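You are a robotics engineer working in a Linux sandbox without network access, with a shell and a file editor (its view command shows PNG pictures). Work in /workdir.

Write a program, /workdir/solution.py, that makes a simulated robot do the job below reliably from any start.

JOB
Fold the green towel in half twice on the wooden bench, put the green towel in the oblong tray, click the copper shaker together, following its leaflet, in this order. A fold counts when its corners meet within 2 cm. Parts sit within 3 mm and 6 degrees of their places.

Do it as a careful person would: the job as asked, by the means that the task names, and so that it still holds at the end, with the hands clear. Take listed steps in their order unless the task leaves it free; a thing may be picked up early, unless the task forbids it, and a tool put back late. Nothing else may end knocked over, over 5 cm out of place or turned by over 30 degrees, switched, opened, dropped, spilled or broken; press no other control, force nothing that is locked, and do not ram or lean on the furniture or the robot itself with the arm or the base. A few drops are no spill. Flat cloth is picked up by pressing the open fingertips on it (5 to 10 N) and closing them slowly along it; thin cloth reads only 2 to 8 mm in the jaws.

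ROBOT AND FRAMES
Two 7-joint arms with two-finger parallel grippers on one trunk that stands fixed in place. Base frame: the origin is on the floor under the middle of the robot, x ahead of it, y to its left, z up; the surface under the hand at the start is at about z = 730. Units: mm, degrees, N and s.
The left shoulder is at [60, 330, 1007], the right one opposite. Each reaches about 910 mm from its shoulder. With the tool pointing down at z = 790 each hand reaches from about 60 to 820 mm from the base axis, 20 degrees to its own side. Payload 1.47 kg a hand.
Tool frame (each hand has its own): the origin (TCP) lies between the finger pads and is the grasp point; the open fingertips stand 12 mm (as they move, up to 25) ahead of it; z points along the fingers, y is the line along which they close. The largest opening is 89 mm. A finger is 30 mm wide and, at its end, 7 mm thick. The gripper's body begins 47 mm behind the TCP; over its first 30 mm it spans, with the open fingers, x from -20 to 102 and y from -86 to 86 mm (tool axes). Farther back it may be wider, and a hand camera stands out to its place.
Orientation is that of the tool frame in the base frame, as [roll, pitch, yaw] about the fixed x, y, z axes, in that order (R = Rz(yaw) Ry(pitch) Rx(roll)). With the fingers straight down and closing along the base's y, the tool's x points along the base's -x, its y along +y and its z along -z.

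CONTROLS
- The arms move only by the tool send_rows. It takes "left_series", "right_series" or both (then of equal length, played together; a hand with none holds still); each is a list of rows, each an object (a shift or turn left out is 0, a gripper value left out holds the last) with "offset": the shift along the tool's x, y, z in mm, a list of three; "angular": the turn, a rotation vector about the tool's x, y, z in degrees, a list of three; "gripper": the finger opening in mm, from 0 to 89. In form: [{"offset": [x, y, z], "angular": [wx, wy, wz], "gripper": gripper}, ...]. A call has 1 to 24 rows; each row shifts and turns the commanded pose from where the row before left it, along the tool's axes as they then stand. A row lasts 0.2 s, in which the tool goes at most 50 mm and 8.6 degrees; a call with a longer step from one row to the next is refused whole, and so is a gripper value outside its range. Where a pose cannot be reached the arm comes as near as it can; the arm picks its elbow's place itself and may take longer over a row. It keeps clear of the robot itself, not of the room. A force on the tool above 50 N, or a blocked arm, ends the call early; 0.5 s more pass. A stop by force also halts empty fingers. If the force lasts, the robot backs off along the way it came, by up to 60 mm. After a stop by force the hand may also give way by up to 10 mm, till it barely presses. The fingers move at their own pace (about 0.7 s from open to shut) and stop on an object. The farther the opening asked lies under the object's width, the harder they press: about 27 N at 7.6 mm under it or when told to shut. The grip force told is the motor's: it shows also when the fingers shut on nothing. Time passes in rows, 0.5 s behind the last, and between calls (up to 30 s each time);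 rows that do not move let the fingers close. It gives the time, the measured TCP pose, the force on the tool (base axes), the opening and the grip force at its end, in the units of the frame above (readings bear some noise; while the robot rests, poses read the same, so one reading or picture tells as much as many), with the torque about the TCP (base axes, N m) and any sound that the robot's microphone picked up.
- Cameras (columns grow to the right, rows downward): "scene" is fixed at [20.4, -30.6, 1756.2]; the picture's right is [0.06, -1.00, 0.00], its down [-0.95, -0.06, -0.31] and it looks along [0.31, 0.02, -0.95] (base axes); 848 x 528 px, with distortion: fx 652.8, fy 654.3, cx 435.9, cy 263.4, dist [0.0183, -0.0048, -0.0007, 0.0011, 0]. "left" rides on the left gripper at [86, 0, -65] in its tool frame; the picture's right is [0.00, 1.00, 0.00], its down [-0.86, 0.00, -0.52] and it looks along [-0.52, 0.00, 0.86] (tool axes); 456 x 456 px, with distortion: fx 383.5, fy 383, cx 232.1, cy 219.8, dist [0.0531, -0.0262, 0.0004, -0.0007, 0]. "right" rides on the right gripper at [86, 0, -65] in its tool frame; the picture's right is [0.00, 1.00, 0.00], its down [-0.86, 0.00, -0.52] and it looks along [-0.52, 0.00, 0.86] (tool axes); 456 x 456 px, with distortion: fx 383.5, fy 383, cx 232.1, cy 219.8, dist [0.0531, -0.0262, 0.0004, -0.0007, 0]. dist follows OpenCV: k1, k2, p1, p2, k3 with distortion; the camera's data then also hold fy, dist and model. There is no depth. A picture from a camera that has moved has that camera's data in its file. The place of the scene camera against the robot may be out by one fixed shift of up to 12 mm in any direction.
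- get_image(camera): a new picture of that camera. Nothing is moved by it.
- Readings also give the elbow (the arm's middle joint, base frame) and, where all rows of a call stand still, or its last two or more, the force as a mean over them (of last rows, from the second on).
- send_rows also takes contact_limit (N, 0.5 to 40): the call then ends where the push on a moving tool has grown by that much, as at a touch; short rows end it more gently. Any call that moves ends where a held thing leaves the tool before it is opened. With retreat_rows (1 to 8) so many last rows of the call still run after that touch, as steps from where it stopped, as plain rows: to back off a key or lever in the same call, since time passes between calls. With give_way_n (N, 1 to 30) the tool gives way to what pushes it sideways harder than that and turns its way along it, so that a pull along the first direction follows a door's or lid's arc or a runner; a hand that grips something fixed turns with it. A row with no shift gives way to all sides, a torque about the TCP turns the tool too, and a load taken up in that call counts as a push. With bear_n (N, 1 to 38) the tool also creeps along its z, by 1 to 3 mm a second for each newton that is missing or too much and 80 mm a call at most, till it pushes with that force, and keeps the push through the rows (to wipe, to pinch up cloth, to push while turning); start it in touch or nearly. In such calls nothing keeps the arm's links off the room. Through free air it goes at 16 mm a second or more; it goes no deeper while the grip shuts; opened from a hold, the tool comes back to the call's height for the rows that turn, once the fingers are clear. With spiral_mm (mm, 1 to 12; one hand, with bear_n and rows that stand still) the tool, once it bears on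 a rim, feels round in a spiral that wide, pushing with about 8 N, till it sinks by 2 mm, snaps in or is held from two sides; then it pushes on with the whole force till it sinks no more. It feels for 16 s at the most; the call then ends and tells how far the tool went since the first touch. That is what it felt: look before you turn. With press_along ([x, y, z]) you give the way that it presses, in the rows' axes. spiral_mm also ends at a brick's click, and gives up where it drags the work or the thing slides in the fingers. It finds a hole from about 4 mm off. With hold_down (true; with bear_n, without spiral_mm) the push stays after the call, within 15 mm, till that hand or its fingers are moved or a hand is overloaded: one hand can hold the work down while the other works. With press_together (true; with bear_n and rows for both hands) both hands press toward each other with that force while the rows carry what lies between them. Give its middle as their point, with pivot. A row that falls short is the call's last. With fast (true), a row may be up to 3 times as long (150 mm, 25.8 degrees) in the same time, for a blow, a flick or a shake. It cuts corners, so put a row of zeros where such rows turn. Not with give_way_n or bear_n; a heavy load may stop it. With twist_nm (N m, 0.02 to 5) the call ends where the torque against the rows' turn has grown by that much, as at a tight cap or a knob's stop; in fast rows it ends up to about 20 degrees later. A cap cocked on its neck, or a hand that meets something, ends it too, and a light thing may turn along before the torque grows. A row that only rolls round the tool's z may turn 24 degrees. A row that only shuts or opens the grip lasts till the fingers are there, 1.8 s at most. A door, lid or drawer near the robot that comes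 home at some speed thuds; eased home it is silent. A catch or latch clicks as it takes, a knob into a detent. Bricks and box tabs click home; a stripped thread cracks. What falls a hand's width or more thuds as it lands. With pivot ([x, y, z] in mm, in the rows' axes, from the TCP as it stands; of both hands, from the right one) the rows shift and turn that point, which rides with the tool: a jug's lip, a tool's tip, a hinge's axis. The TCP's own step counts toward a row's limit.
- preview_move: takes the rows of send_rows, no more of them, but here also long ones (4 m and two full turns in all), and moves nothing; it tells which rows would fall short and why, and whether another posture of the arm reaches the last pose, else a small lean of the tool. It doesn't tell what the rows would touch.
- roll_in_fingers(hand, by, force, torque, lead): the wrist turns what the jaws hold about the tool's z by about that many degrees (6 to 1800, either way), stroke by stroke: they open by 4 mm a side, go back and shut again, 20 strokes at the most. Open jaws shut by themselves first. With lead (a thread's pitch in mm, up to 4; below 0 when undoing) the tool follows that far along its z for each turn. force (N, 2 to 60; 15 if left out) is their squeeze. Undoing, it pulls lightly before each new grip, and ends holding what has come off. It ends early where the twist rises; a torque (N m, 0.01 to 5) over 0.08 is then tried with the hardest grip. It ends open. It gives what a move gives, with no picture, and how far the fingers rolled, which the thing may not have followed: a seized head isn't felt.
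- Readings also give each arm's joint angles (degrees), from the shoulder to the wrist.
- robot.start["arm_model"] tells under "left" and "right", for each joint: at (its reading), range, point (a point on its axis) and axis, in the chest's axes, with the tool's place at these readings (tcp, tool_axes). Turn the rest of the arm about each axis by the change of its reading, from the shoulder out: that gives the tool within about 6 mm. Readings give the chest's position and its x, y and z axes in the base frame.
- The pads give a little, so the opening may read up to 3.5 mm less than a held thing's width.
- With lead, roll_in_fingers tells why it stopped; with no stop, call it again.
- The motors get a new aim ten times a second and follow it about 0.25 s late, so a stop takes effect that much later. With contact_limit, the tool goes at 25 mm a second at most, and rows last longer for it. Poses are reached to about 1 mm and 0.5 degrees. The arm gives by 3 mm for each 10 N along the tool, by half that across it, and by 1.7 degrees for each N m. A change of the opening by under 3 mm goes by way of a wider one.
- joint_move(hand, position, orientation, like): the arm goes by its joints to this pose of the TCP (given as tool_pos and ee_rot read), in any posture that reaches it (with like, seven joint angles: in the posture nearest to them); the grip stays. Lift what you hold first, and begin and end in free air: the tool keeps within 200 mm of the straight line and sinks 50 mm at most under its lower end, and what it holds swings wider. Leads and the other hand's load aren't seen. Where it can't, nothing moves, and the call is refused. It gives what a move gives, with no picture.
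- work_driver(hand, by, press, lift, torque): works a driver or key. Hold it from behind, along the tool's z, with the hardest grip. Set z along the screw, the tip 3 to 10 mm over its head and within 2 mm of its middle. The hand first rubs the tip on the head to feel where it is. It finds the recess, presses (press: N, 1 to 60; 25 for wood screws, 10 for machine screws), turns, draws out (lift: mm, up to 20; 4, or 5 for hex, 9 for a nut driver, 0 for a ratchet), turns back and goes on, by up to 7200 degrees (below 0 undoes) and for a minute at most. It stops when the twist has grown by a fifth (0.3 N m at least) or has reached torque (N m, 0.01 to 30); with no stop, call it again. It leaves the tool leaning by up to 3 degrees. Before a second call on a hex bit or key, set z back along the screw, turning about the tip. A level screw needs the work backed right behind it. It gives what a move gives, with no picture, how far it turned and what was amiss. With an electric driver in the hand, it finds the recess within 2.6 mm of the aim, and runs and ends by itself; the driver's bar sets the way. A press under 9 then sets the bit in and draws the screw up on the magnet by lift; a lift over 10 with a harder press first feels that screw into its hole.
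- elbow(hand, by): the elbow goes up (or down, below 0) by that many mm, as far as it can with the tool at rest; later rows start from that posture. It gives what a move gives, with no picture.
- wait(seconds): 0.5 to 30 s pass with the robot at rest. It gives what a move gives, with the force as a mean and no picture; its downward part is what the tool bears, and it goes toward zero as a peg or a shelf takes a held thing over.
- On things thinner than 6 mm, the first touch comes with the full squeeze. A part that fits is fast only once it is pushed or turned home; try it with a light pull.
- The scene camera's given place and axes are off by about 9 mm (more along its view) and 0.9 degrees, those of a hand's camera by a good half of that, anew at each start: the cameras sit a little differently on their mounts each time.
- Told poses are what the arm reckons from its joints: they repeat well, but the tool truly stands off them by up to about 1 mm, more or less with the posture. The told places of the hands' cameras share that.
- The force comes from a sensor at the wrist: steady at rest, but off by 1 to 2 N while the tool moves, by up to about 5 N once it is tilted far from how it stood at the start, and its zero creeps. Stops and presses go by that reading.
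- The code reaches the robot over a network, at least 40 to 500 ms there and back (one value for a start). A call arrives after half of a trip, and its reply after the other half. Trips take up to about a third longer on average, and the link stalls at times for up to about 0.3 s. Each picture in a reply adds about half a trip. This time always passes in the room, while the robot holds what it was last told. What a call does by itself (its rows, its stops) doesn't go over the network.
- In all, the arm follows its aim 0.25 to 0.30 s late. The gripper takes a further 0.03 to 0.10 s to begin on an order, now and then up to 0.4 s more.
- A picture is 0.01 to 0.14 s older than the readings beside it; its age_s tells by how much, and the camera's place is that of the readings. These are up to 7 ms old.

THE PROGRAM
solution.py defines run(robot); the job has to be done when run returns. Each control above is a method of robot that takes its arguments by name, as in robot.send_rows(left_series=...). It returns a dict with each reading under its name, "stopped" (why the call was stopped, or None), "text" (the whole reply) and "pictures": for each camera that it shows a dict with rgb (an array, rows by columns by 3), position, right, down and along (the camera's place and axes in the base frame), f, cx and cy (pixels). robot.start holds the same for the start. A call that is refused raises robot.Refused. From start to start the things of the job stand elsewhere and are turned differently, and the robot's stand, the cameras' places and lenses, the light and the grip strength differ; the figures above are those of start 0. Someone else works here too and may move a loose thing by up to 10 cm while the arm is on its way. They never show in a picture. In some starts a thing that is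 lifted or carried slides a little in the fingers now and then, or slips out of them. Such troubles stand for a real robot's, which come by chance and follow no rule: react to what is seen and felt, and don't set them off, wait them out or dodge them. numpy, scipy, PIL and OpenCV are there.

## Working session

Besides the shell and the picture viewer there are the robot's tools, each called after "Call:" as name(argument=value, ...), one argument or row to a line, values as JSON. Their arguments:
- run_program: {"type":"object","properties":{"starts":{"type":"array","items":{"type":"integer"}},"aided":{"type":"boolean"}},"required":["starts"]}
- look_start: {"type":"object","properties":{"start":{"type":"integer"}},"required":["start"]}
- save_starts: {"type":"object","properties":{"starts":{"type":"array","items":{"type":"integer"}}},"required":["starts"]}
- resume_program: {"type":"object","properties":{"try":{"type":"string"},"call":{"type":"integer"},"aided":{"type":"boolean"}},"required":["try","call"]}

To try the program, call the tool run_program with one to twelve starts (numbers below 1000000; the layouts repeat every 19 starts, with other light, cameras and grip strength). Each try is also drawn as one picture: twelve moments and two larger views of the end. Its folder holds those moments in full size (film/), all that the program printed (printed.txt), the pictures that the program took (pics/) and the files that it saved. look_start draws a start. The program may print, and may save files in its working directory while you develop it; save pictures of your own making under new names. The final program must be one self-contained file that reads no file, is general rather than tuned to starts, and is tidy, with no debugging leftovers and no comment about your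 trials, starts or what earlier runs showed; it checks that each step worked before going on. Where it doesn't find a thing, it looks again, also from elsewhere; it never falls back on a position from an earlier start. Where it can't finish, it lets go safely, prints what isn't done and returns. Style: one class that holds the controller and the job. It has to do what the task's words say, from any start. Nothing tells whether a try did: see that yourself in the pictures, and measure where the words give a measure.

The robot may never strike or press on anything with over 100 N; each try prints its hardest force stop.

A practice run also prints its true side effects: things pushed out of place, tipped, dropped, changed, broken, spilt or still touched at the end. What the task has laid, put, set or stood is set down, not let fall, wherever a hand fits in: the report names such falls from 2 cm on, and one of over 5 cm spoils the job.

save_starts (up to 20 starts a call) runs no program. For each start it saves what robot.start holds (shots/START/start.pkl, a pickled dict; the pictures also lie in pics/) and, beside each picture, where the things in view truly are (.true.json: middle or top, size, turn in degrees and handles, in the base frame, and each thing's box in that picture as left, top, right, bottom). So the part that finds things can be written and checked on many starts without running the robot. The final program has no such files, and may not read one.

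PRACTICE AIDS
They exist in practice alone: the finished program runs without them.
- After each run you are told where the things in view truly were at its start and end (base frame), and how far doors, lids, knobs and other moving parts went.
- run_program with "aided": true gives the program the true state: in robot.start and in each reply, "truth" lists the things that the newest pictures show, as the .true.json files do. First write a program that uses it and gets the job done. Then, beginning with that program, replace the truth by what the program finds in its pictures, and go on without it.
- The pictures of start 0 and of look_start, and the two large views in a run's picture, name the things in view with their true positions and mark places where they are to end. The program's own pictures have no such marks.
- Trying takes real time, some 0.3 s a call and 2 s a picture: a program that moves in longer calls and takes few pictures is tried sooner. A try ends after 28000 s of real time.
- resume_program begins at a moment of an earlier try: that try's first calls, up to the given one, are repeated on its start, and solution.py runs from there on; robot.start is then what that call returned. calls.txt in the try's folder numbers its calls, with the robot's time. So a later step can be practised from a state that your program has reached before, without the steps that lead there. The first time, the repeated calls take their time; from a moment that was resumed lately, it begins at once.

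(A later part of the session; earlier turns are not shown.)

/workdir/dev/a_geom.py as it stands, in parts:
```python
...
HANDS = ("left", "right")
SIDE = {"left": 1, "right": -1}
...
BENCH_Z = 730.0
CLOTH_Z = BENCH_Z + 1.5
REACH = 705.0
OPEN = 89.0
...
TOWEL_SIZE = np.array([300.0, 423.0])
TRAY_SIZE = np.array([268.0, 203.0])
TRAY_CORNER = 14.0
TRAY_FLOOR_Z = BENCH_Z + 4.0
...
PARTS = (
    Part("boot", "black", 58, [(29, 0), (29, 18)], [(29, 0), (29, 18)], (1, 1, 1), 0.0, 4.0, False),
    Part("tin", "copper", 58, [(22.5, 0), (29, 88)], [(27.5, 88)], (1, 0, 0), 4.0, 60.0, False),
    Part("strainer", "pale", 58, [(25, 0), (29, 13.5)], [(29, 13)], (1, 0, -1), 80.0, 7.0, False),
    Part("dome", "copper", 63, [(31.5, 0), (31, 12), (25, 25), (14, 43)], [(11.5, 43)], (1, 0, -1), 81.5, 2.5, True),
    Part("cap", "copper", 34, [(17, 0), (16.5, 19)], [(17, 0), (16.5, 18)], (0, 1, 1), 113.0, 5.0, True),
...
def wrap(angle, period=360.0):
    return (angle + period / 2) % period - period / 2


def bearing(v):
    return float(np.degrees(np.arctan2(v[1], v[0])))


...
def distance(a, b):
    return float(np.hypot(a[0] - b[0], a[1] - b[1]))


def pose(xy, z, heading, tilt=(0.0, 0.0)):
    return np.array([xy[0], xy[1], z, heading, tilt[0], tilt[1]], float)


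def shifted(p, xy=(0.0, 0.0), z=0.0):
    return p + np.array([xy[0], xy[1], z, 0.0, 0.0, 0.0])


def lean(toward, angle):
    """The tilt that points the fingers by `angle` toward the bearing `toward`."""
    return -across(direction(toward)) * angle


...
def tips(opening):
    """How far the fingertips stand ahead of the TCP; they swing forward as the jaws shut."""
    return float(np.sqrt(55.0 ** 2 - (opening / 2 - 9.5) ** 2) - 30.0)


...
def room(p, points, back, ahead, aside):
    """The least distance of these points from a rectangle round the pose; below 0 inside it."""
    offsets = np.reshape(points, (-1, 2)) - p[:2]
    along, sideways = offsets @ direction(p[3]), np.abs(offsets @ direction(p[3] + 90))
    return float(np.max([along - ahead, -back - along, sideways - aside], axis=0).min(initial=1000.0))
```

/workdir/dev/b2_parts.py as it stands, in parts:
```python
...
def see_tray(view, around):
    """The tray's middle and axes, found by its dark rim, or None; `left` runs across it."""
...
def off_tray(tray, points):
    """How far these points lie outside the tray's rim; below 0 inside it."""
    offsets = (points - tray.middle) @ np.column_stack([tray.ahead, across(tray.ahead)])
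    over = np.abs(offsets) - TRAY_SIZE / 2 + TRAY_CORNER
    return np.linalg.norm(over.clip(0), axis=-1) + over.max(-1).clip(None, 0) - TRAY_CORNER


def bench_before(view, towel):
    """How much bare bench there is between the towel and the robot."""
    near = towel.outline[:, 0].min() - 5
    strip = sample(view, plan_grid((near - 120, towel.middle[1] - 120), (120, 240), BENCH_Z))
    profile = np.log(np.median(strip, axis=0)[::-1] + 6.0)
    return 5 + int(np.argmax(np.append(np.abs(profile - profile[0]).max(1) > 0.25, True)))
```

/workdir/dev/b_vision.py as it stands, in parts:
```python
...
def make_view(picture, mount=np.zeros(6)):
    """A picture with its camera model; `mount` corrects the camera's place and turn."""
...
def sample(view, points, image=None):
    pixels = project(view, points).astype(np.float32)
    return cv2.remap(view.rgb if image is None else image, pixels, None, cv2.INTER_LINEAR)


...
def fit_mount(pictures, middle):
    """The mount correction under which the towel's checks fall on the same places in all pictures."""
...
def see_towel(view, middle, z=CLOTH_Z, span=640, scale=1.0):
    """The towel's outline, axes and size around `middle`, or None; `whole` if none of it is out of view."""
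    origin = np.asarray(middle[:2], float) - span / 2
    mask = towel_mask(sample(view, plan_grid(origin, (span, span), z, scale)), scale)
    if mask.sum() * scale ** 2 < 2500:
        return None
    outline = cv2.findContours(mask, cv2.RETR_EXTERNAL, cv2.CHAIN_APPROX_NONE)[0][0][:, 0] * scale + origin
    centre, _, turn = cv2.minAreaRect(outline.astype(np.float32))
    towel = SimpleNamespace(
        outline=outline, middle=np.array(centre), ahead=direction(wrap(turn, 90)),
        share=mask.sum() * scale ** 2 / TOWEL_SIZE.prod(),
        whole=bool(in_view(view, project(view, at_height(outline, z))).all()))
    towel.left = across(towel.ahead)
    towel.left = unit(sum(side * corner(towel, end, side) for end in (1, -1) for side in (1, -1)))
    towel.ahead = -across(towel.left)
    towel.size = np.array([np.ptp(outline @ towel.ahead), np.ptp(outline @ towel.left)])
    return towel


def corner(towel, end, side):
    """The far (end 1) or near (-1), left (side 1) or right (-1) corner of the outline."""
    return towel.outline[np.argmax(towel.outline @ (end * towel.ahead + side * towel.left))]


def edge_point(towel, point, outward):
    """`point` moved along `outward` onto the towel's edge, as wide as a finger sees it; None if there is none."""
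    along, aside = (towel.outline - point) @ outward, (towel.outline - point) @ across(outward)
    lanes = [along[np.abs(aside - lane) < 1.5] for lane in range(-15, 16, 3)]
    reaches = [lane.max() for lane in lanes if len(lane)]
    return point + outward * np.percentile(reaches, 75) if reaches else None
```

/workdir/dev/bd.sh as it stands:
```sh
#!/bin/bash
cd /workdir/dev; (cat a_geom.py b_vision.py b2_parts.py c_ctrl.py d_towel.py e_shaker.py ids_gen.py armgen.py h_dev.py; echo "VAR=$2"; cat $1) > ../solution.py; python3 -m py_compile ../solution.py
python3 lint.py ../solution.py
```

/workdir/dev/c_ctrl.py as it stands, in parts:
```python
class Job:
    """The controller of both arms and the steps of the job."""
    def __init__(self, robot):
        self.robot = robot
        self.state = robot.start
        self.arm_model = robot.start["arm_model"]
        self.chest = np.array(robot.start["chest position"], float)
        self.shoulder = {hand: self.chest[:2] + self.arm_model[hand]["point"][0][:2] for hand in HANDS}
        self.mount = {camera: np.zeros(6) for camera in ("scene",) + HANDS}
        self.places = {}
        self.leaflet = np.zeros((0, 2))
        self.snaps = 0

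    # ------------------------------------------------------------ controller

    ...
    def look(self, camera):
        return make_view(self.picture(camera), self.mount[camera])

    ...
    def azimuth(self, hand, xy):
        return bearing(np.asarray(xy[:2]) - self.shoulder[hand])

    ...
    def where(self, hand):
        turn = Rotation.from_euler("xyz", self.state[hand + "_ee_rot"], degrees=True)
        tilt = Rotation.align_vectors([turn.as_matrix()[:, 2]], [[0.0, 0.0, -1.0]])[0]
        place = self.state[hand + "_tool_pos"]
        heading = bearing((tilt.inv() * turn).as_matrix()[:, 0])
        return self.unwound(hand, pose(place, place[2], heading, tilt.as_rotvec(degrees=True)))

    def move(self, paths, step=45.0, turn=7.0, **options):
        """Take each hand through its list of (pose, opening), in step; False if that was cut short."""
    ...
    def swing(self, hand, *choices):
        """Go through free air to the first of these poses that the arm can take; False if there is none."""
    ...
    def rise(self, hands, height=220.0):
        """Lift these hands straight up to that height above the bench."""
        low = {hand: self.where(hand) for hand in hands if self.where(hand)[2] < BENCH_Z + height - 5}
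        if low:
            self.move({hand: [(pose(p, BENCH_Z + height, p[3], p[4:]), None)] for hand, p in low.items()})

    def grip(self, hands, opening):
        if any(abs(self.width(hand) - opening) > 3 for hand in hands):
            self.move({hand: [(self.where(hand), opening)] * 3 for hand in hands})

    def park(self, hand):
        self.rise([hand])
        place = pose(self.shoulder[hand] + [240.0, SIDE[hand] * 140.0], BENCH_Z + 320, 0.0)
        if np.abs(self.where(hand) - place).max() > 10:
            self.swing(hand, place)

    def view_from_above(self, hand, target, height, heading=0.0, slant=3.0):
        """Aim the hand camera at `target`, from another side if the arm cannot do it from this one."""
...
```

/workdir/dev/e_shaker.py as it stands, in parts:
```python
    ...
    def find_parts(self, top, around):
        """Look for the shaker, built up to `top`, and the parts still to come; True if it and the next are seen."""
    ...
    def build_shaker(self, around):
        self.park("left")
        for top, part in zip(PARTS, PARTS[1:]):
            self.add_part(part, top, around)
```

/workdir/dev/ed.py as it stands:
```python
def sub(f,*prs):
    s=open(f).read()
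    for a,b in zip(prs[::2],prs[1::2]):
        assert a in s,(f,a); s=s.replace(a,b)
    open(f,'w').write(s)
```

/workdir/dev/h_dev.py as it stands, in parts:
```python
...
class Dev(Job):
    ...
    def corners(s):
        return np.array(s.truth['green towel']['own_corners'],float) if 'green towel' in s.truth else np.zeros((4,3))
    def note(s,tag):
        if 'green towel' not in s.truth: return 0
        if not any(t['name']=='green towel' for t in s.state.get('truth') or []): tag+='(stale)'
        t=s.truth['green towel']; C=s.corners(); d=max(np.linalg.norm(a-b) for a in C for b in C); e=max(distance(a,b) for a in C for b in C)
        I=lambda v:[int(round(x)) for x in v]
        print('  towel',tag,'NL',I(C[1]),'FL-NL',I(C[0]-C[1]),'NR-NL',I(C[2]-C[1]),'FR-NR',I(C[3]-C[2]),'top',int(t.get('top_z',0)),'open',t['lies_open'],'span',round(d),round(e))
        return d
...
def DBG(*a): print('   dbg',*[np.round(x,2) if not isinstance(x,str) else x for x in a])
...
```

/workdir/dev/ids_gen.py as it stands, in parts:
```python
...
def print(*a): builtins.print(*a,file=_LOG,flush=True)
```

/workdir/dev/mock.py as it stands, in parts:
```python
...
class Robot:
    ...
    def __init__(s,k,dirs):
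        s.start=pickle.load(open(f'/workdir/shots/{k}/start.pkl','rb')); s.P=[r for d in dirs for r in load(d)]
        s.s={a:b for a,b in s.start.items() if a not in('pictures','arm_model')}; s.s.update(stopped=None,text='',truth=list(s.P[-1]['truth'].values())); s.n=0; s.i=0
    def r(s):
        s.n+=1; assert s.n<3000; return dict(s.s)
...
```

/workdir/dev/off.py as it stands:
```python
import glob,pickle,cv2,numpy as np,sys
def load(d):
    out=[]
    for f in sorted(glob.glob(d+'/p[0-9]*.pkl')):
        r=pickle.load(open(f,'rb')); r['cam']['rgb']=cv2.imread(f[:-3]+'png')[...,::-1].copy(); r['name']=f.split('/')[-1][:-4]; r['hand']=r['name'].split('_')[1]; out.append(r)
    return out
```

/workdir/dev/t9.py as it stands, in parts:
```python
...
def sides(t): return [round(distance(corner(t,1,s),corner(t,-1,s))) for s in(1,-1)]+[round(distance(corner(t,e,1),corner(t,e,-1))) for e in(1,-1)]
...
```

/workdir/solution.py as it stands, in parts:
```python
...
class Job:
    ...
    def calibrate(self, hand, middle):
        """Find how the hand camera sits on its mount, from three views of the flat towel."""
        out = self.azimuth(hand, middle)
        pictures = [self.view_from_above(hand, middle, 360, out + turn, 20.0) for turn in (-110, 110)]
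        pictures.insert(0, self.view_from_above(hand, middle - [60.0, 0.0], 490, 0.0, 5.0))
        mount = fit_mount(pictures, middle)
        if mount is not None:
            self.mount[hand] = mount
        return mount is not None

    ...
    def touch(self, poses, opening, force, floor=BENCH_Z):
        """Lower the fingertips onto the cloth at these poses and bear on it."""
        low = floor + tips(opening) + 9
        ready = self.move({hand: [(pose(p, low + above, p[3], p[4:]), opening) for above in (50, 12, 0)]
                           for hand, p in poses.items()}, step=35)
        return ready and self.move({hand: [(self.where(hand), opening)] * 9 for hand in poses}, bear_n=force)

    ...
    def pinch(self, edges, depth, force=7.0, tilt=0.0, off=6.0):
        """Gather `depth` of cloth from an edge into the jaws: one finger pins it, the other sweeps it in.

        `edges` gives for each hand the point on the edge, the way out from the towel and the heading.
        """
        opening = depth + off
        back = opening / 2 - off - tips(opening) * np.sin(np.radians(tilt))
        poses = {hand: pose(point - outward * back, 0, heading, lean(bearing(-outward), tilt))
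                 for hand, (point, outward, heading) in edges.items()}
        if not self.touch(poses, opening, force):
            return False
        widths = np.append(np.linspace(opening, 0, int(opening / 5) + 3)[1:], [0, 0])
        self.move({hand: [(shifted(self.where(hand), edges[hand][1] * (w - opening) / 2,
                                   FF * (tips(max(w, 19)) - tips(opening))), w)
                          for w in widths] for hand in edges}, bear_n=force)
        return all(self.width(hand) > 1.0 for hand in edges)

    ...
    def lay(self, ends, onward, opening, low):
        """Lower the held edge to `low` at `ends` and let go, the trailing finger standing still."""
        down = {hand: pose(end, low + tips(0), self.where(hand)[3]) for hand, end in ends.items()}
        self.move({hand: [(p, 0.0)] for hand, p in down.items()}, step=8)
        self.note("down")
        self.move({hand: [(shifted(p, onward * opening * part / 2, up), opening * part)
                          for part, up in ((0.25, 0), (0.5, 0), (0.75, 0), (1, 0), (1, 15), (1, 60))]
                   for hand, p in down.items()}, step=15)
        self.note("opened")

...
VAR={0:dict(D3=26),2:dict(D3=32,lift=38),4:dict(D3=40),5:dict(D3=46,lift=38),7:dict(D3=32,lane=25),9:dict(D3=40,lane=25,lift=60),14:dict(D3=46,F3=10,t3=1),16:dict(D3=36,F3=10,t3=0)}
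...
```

```bash
cd /workdir/dev; cp d_towel.py d_towel_old.py; cat > d_towel.py <<'E'

    # ------------------------------------------------------------ finding the towel and the tray

    def find_towel(self):
        """The towel's rough middle, from the scene camera or else from a hand's."""
        towel = see_towel(self.look("scene"), (550, 0), span=1400, scale=3.0)
        for hand in HANDS:
            if towel is None:
                spot = self.shoulder[hand] + [450.0, -SIDE[hand] * 130.0]
                towel = see_towel(make_view(self.view_from_above(hand, spot, 490)), spot, span=900, scale=2.0)
                self.park(hand)
        if towel is None:
            raise RuntimeError("the towel is not seen")
        return towel.middle

    def calibrate(self, hand, middle):
        """Find how the hand camera sits on its mount, from three views of the flat towel."""
        out = self.azimuth(hand, middle)
        for turn in (110, 90, 125):
            pictures = [self.view_from_above(hand, middle, 360, out + way * turn, 20.0) for way in (-1, 1)]
            mount = fit_mount([self.view_from_above(hand, middle - [60.0, 0.0], 490, 0.0, 5.0)] + pictures, middle)
            if mount is not None:
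                self.mount[hand] = mount
                return
        raise RuntimeError(f"the {hand} camera's views of the towel do not agree")

    def survey_towel(self, hand, middle, layers):
        """Measure the whole towel from above."""
        height = 340.0 if layers == 4 else 490.0
        for _ in range(3):
            view = make_view(self.view_from_above(hand, middle - [0.08 * height, 0.0], height), self.mount[hand])
            towel = see_towel(view, middle, BENCH_Z + layers * LAYER)
            if towel and towel.whole:
                return towel
            middle, height = towel.middle if towel else self.find_towel(), min(height + 80, 520.0)
        raise RuntimeError("the towel is not seen whole")

    def find_tray(self, around):
        for shift in ((-30, 0), (60, 120), (60, -120), (-100, 250)):
            spot = np.asarray(around) + shift
            tray = see_tray(make_view(self.view_from_above("left", spot, 450), self.mount["left"]), spot)
            if tray:
                self.note_tray(tray)
                return tray
        raise RuntimeError("the tray is not seen")

    def sight_corner(self, hand, guess, way):
        """The towel's corner that points along `way`, as the hand camera now sees it close to `guess`."""
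        towel = see_towel(self.look(hand), guess, span=200)
        close = towel.outline[np.linalg.norm(towel.outline - guess, axis=1) < 40] if towel else []
        return close[np.argmax(close @ way)] if len(close) else guess

    # ------------------------------------------------------------ handling cloth

    def touch(self, poses, opening, force, floor=BENCH_Z):
        """Lower the fingertips onto the cloth at these poses and bear on it."""
        low = floor + tips(opening) + 9
        ready = self.move({hand: [(pose(p, low + above, p[3], p[4:]), opening) for above in (50, 12, 0)]
                           for hand, p in poses.items()}, step=35)
        return ready and self.move({hand: [(self.where(hand), opening)] * 9 for hand in poses}, bear_n=force)

    def pinch(self, edges, depth, force, tilt, floor=BENCH_Z):
        """Gather `depth` of cloth from an edge into the jaws: one finger pins it, the other sweeps it in.

        `edges` gives for each hand the point on the edge, the way out from the towel and the heading.
        """
        opening = depth + 6.0
        back = depth - opening / 2 - tips(opening) * np.sin(np.radians(tilt))
        poses = {hand: pose(point - outward * back, 0, heading, lean(bearing(-outward), tilt))
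                 for hand, (point, outward, heading) in edges.items()}
        if not self.touch(poses, opening, force, floor):
            return False
        widths = np.append(np.linspace(opening, 0, int(opening / 5) + 3)[1:], [0, 0])
        self.move({hand: [(shifted(self.where(hand), edges[hand][1] * (w - opening) / 2,
                                   0.8 * (tips(max(w, 19)) - tips(opening))), w)
                          for w in widths] for hand in edges}, bear_n=force)
        self.note(f"pinched w{[self.width(hand) for hand in edges]}")
        return all(self.width(hand) > 1.0 for hand in edges)

    def peel(self, starts, ends, height, low, parts):
        """Peel the held edge back and carry it along these parts of an arch that ends `low` above the bench."""
        return self.move({hand: [(pose(start[:2] + (ends[hand] - start[:2]) * part,
                                       BENCH_Z + 6 + tips(0) + height * np.sin(np.pi * part) + (low - 6) * part,
                                       start[3]), 0.0) for part in parts] for hand, start in starts.items()}, step=25)

    def lay(self, ends, onward, low):
        """Lower the held edge to `low` at `ends` and let go, the trailing finger standing still."""
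        down = {hand: pose(end, low + tips(0), self.where(hand)[3]) for hand, end in ends.items()}
        self.move({hand: [(p, 0.0)] for hand, p in down.items()}, step=8)
        self.note("down")
        self.move({hand: [(shifted(p, onward * opening / 2, up), opening)
                          for opening, up in ((11, 0), (22, 0), (33, 0), (44, 0), (44, 15), (44, 60))]
                   for hand, p in down.items()}, step=15)
        self.note("opened")

    def spread(self, strokes, length, floor=BENCH_Z):
        """Smooth `length` of cloth out: one finger pins it, the other strokes lightly away from that one.

        `strokes` gives for each hand the stroke's end, its way and the heading.
        """
        tilt, force = 3.0, 6.0
        poses = {hand: pose(end - onward * length, 0, heading, lean(bearing(onward), tilt))
                 for hand, (end, onward, heading) in strokes.items()}
        if self.touch(poses, 4.0, force, floor):
            widths = np.append(np.linspace(4, length, int(length / 5))[1:], [length] * 2)
            self.move({hand: [(shifted(self.where(hand), strokes[hand][1] * (w - 4) / 2,
                                       tips(w) - tips(4) + np.radians(tilt) * (w - 4) / 2), w)
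                              for w in widths] for hand in strokes}, bear_n=force)
        self.rise(strokes, 80)

    def slide(self, starts, shift, turn=0.0):
        """Press the spread fingers on the towel at these poses, slide it by `shift` and then turn it."""
        self.rise(starts, 140)
        if (all([self.swing(hand, pose(p, BENCH_Z + 180, p[3])) for hand, p in starts.items()])
                and self.touch(starts, 70.0, 5.0, BENCH_Z + 5)):
            for turned in sorted({0.0, turn}, key=abs):
                self.move({hand: [(pose(p[:2] + shift, self.where(hand)[2], p[3] + turned), None)]
                           for hand, p in starts.items()}, step=10, turn=7.6, bear_n=5)
        self.rise(starts)
        self.note(f"slid {np.round(shift)}")

    def shift_towel(self, towel, shift):
        """Slide the wide towel with both hands, which bear on it close to its near corners."""
        self.slide({hand: pose(corner(towel, -1, side) + 70 * (towel.ahead - side * towel.left), 0,
                               bearing(-side * towel.left)) for hand, side in (("right", -1), ("left", 1))}, shift)

    # ------------------------------------------------------------ the towel's steps

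    def draw_near(self, towel):
        """Draw the towel in till its far edge is in reach and clear of the leaflet."""
        too_far = max(distance(corner(towel, 1, side) - 55 * side * towel.left, self.shoulder[hand]) - REACH
                      for hand, side in SIDE.items())
        too_close = 50 - cKDTree(towel.outline).query(self.leaflet)[0].min(initial=1000.0)
        pull = min(max(too_far, too_close), bench_before(towel) - 20)
        DBG("pull", too_far, too_close, bench_before(towel))
        if pull < 8:
            return towel
        self.shift_towel(towel, -pull * towel.ahead)
        self.park("left")
        return self.survey_towel("right", towel.middle - pull * towel.ahead, 1)

    def first_fold(self, towel):
        """Bring the far edge onto the near one with both hands; gives the folded towel."""
        depth = 38.0
        for inset, thinnest, thickest in ((55, 2.0, 6.0), (48, 2.0, 6.0), (62, 1.0, 9.0)):
            edges = {hand: (edge_point(towel, corner(towel, 1, side) - side * inset * towel.left, towel.ahead),
                            towel.ahead, bearing(-side * towel.left)) for hand, side in (("right", -1), ("left", 1))}
            for hand, (point, _, heading) in edges.items():
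                self.swing(hand, pose(point - 70 * towel.ahead, BENCH_Z + 250, heading))
            if self.pinch(edges, depth, 7.0, 0.0) and all(thinnest < self.width(hand) < thickest for hand in HANDS):
                break
            self.lay({hand: self.where(hand) for hand in HANDS}, towel.ahead, BENCH_Z + 8)
            self.spread(edges, 80)
            self.rise(HANDS)
            self.park("left")
            towel = self.survey_towel("right", towel.middle, 1)
        else:
            raise RuntimeError("the towel's far edge does not come into the jaws")

        # The upper layer is laid a little long on the left, where the drag into the tray will shorten it.
        near = {hand: corner(towel, -1, side) for hand, side in SIDE.items()}
        holds = {hand: (7 - side * inset) * towel.left
                 + ((corner(towel, 1, side) - edges[hand][0]) @ towel.ahead + depth - 7.5 - 2.5 * side) * towel.ahead
                 for hand, side in SIDE.items()}
        self.peel({hand: self.where(hand) for hand in HANDS},
                  {hand: near[hand] + holds[hand] + 18 * towel.ahead for hand in HANDS}, 70, 30, ARCH)
        near = {hand: self.sight_corner(hand, near[hand], side * towel.left - towel.ahead)
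                for hand, side in SIDE.items()}
        self.lay({hand: near[hand] + holds[hand] for hand in HANDS}, -towel.ahead, BENCH_Z + 8)
        self.spread({hand: (near[hand] - 40 * side * towel.left + 2 * towel.ahead, -towel.ahead, edges[hand][2])
                     for hand, side in SIDE.items()}, 80)
        self.note("FOLD1")
        self.rise(HANDS)
        self.park("right")
        strip = self.survey_towel("left", towel.middle - towel.sides[0] / 4 * towel.ahead, 2)
        DBG("sides", towel.sides, strip.sides)
        if np.abs(strip.sides - towel.sides * [0.5, 0.5, 1.0, 1.0]).max() > FOLD_SLACK:
            raise RuntimeError("the corners of the first fold do not meet")
        return strip

    def make_room(self, towel, tray):
        """Slide the once folded towel, if need be, so that a hand has room at both of its ends."""
        hold = pose(corner(towel, -1, -1) + 65 * towel.ahead + 17 * towel.left, 0, bearing(towel.ahead))
        low = [(self.places[part.name], part.size / 2) for part in PARTS if part.name in self.places]
        tall = [place for name, place in self.places.items() if name == "tin"]

        def merit(shift):
            p = shifted(hold, shift)
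            gaps = [room(p, place, 15, 15, 38) - radius for place, radius in low]
            gaps += [room(p, tall, 28, 28, 86) - 29, room(p, tall, 0, 110, 30) - 29]
            outline = cKDTree(towel.outline + shift)
            gaps += [outline.query(place)[0] - radius + 6 for place, radius in low]
            beside_tray = off_tray(tray, towel.outline + shift).min()
            return 3 * min(gaps + [10]) + min(beside_tray, 18) + 3 * min(beside_tray, 0) - np.linalg.norm(shift) / 5

        best = max((np.array([x, y], float) for x in range(0, 91, 10) for y in range(-30, 51, 5)), key=merit)
        DBG("room", best, merit(best), merit(np.zeros(2)))
        if merit(best) < merit(np.zeros(2)) + 4:
            return towel
        self.park("left")
        self.shift_towel(towel, best)
        self.park("right")
        return self.survey_towel("left", towel.middle + best, 2)

    def second_fold(self, towel):
        """Bring the right end onto the left one; gives the folded towel."""
        for depth, lane, tilt in self.V.get("T2", ((40, 65, 0.5), (44, 58, 2.0), (48, 70, 3.0), (44, 62, 1.0))):
            right, heading = -towel.left, bearing(towel.ahead)
            point = edge_point(towel, corner(towel, -1, -1) + lane * towel.ahead, right)
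            near = corner(towel, -1, 1)
            hold = (lane - 1) * towel.ahead + ((corner(towel, -1, -1) - point) @ right + depth - 4) * right
            self.swing("left", pose(point - 20 * right, BENCH_Z + 200, heading))
            held = self.pinch({"left": (point, right, heading)}, depth, 8.0, tilt)
            arch = ({"left": self.where("left")}, {"left": near + hold + 20 * right}, 95, 40)
            if held and self.peel(*arch, ARCH[:4]):
                rest = see_towel(self.look("left"), point, span=300)
                DBG("rest", -999 if rest is None else ((rest.outline - point) @ right).max(), self.width("left"))
                self.note("lifted")
                if rest is None or ((rest.outline - point) @ right).max() < -35:
                    break
            self.lay(arch[0], right, BENCH_Z + 10)
            self.spread({"left": (point, right, heading)}, 80)
            towel = self.survey_towel("left", towel.middle, 2)
        else:
            raise RuntimeError("the two layers of the towel's end do not come into the jaws")

        self.peel(*arch, ARCH[4:])
        near = self.sight_corner("left", near, towel.left - towel.ahead)
        self.lay({"left": near + hold}, towel.left, BENCH_Z + 14)
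        for along in (lane, 25, 125):
            self.spread({"left": (near + along * towel.ahead + 6 * right, towel.left, heading)}, 84, BENCH_Z + 5)
        self.note("FOLD2")
        folded = self.survey_towel("left", towel.middle + towel.sides[2] / 4 * towel.left, 4)
        DBG("sides", towel.sides, folded.sides)
        if np.abs(folded.sides - towel.sides * [1.0, 1.0, 0.5, 0.5]).max() > FOLD_SLACK:
            raise RuntimeError("the corners of the second fold do not meet")
        return folded

    def lay_in_tray(self, towel, tray):
        """Turn the towel's long fold toward the tray and draw it in over the rim by that fold."""
        tray = self.find_tray(tray.middle)
        place = tray.middle - 290 * tray.left
        turn = 90 + bearing(tray.ahead) - bearing(towel.ahead)
        out = self.azimuth("left", (place + towel.middle) / 2)
        self.slide({"left": pose(towel.middle, 0, out - turn / 2)}, place - towel.middle, turn)
        towel = self.survey_towel("left", place, 4)
        if towel.sides[0] < towel.sides[2]:
            raise RuntimeError("the towel has not turned to fit the tray")
        for depth, tilt in self.V.get("T3", ((52, 2), (60, 2), (68, 2), (60, 2))):
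            point = edge_point(towel, towel.middle, towel.left)
            width = (point - edge_point(towel, point, -towel.left)) @ towel.left
            floor = TRAY_FLOOR_Z if off_tray(tray, point) < 0 else BENCH_Z
            self.swing("left", pose(point - 40 * towel.left, BENCH_Z + 170, bearing(towel.ahead)))
            held = self.pinch({"left": (point, towel.left, bearing(towel.ahead))}, depth, 10.0, tilt, floor)
            lifted = pose(self.where("left"), BENCH_Z + self.V.get("lift", 50) + tips(0), bearing(tray.ahead))
            end = lifted[:2]
            self.move({"left": [(lifted, 0.0)]}, step=10)
            self.note(f"lifted w{self.width('left')}"); self.look("left")
            if held and self.width("left") > 3.8:
                end, floor = tray.middle + (width / 2 - depth + 13) * tray.left, TRAY_FLOOR_Z
                for part in (0.33, 0.67, 1):
                    self.move({"left": [(pose(lifted[:2] + (end - 30 * tray.left - lifted[:2]) * part, lifted[2], lifted[3]), 0.0)]}, step=10)
                    self.note(f"drag w{self.width('left')}")
            self.lay({"left": end}, tray.left, floor + 9)
            self.note("TRAY")
            towel = self.survey_towel("left", end - 30 * tray.left, 4)
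            tray = self.find_tray(tray.middle)
            DBG("inside", off_tray(tray, towel.outline).max(), towel.sides, towel.share)
            if off_tray(tray, towel.outline).max() < 2:
                break
        else:
            raise RuntimeError("the towel does not lie inside the tray")
E
python3 - <<'E'
from ed import sub
sub('a_geom.py','CLOTH_Z = BENCH_Z + 1.5\n','LAYER = 1.5\nCLOTH_Z = BENCH_Z + LAYER\n','REACH = 705.0','REACH = 718.0','TRAY_SIZE =','FOLD_SLACK = 18.0\nARCH = np.linspace(0.0, 1.0, 16)\nTRAY_SIZE =','    return p\n\n\n\ndef room','    return p\n\n\ndef room')
sub('b_vision.py','''        outline=outline, middle''','''        view=view, outline=outline, middle''','''    towel.size = np.array([np.ptp(outline @ towel.ahead), np.ptp(outline @ towel.left)])
''','''    towel.sides = np.array([distance(corner(towel, 1, side), corner(towel, -1, side)) for side in (1, -1)]
                           + [distance(corner(towel, end, 1), corner(towel, end, -1)) for end in (1, -1)])
''',"outline, axes and size around","outline, axes and sides around")
sub('b2_parts.py','def bench_before(view, towel)','def bench_before(towel)','strip = sample(view,','strip = sample(towel.view,','return 5 + int(np.argmax(np.append(np.abs(profile - profile[0]).max(1) > 0.25, True)))','return int(np.argmax(np.append(np.abs(profile - profile[0]).max(1) > 0.25, True))) - 3')
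sub('h_dev.py','    V={}\n','''    V={}
    def note_tray(s,t):
        if 'tray' in s.truth: print('  tray err',(t.middle-s.truth['tray']['top'][:2]).round(),round(bearing(t.ahead)-wrap(s.truth['tray']['yaw']+90,180)),s.truth['tray']['top'][:2])
''')
E
cat > f_main.py <<'E'

    # ------------------------------------------------------------ the job

    def do(self):
        self.rise(HANDS, 330)
        self.park("right")
        self.park("left")
        middle = self.find_towel()
        self.calibrate("left", middle)
        tray = self.find_tray(middle + [0.0, 330.0])
        self.park("left")
        self.calibrate("right", middle)
        beside = middle - [0.0, 345.0]
        self.find_parts(PARTS[0], beside)
        towel = self.first_fold(self.draw_near(self.survey_towel("right", middle, 1)))
        towel = self.second_fold(self.make_room(towel, tray))
        self.left_to_do.pop(0)
        self.lay_in_tray(towel, tray)
        self.left_to_do.pop(0)
        if self.V.get("shaker", 1): self.build_shaker(beside)
        self.left_to_do.pop(0)

    def stand_clear(self):
        """Let go of whatever is held, close above where it rests, and take both hands away."""
        for hand in HANDS:
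            if self.state[hand + "_grasp_force"] > 2:
                here = self.where(hand)
                self.move({hand: [(pose(here, BENCH_Z + 8 + tips(self.width(hand)), here[3]), None)]},
                          step=5, contact_limit=4.0)
                self.grip([hand], min(self.width(hand) + 18, OPEN))
        for hand in HANDS:
            self.park(hand)
E
cat > g_run.py <<'E'


def run(robot):
    job = Job(robot)
    try:
        job.do()
    except (RuntimeError, robot.Refused) as trouble:
        print(f"Stopped, as {trouble}. Not done: {', '.join(job.left_to_do)}.")
    job.stand_clear()
E
cat > m1.py <<'E'
def run(robot):
    s=Dev(robot); s.V={**VAR.get('all',{}),**VAR.get(s.k,{})}; print(s.k,s.V)
    try: s.do(); print('ALL OK')
    except (RuntimeError,robot.Refused) as e: print('FAIL',e)
    s.stand_clear()
E
python3 - <<'E'
from ed import sub
sub('c_ctrl.py','        self.snaps = 0\n','        self.snaps = 0\n        self.left_to_do = ["folding the towel twice", "putting it in the tray", "clicking the shaker together"]\n')
sub('bd.sh','e_shaker.py ids_gen','e_shaker.py f_main.py ids_gen')
sub('e_shaker.py','        self.park("left")\n        for top','        self.park("left")\n        self.places = {}\n        for top')
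E
cat ids_gen.py | cut -c1-200 | tail -12; ./bd.sh m1.py "{}"; python3 mock.py 6 024 023 | tail; tail -5 /tmp/mock/log.txt | cut -c1-200; grep -E "dbg|FAIL" /tmp/mock/log.txt | cut -c1-150 | head -30
```

```text
IDS = {(316, 80, 1794): 3, (155, 156, 1791): 23, (125, -32, 1781): 33, (220, -137, 1774): 8, (185, -74, 1766): 5, (162, 56, 1791): 17, (261, 83, 1812): 35, (124, 267, 2124): 26, (269, -76, 1793): 27, 
def start_id(robot):
    return IDS.get(tuple(int(round(v)) for v in robot.start['pictures']['scene']['position']),-1) if 'scene' in robot.start['pictures'] else -1
import builtins
_LOG=open('log.txt','w')
def print(*a): builtins.print(*a,file=_LOG,flush=True)

mock calls 22
    !! 
#21 PIC p010_left view_from_above<calibrate
FAIL the left camera's views of the towel do not agree
#22 [park<stand_clear] joint_move t=0.0 l [300.1, 469.9, 1050.0] [0, 0, 0] F[0.0, 0.0, 0.0] w88.9 g0.2 J[36, -6, 6, 105, 1, 80, -138] M[0.0, 0.0, 0.0]
    !! 
FAIL the left camera's views of the towel do not agree
```

```bash
cd /workdir/dev; python3 mock.py 4 027 | tail; grep -E "dbg|FAIL|ALL" /tmp/mock/log.txt | cut -c1-150 | tail -12; python3 - <<'E'
exec(''.join(open(f).read() for f in('a_geom.py','b_vision.py','b2_parts.py')))
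from off import load
import glob
for d in sorted(glob.glob('../runs/02[457]_*')):
    o=[]
    for h in HANDS:
        P=[r for r in load(d) if r['hand']==h and 'calibrate' in r['tag']]
        T=np.array(P[0]['truth']['green towel']['centre'][:2]); m=fit_mount([P[2]['cam'],P[0]['cam'],P[1]['cam']],T)
        o.append(m is not None)
    if not all(o): print(d,o)
E
```

```text
mock calls 23
FAIL the left camera's views of the towel do not agree
```

```bash
cd /workdir/dev; sed -i 's/s.n=0; s.i=0/s.n=0; s.i=-1/' mock.py; python3 mock.py 6 024 023 | tail; grep -E "dbg|FAIL|ALL" /tmp/mock/log.txt | cut -c1-120 | tail -22;  python3 mock.py 4 027 | tail; grep -E "dbg (pull|sides|room|rest|inside)|FAIL|ALL" /tmp/mock/log.txt | cut -c1-150 | tail -12
```

```text
mock calls 82
   dbg tray 0.84
   dbg boot [ 387.16 -352.67] 1.0
   dbg tin [ 285.16 -370.67] 0.92
   dbg strainer [ 225.16 -259.67] 0.85
   dbg dome [ 480.16 -322.67] 0.97
   dbg cap [ 327.16 -253.67] 0.93
   dbg pull -162.93 40.0 55
   dbg sides [299.   299.   420.03 420.03] [144.89 147.09 427.28 413.32]
   dbg room [0. 0.] 48.0 48.0
   dbg rest -999 4
   dbg sides [144.89 147.09 427.28 413.32] [154.26 156.32 188.17 207.24]
FAIL the corners of the second fold do not meet
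mock calls 181
   dbg pull -137.35 -950.0 39
   dbg sides [299.03 300.03 420.1  420.12] [146.41 140.91 430.17 425.04]
   dbg room [ 50. -10.] 37.8 24.89
   dbg rest -999 4
   dbg sides [147.34 140.91 430.17 424.03] [146.28 155.03 216.   210.15]
   dbg inside 4.15 [216.45 214.71 159.45 150.27] 0.26
   dbg inside 3.97 [217.44 214.55 158.46 150.21] 0.26
   dbg inside 3.96 [218.55 214.71 157.54 149.21] 0.26
   dbg inside 3.95 [217.44 214.55 158.46 150.21] 0.26
FAIL the towel does not lie inside the tray
```

```bash
cd /workdir/dev; python3 - <<'E'
from ed import sub
sub('b_vision.py','''+ [distance(corner(towel, end, 1), corner(towel, end, -1)) for end in (1, -1)])''','''+ [distance(corner(towel, -1, 1), corner(towel, -1, -1))])''',
'''"""The towel's outline, axes and sides around `middle`, or None; `whole` if none of it is out of view."""''','''"""The towel's outline and axes around `middle`, or None. `sides`: the lengths of the left, right and near side."""''')
sub('d_towel.py','[0.5, 0.5, 1.0, 1.0]','[0.5, 0.5, 1.0]','[1.0, 1.0, 0.5, 0.5]','[1.0, 1.0, 0.5]')
E
./bd.sh m1.py "{18:dict(T2=((40,65,-4),(44,58,2),(48,70,3)))}"; python3 mock.py 6 024 023 | tail -3; grep -E "FAIL|ALL" /tmp/mock/log.txt
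```

```text
mock calls 93
FAIL the towel has not turned to fit the tray
```

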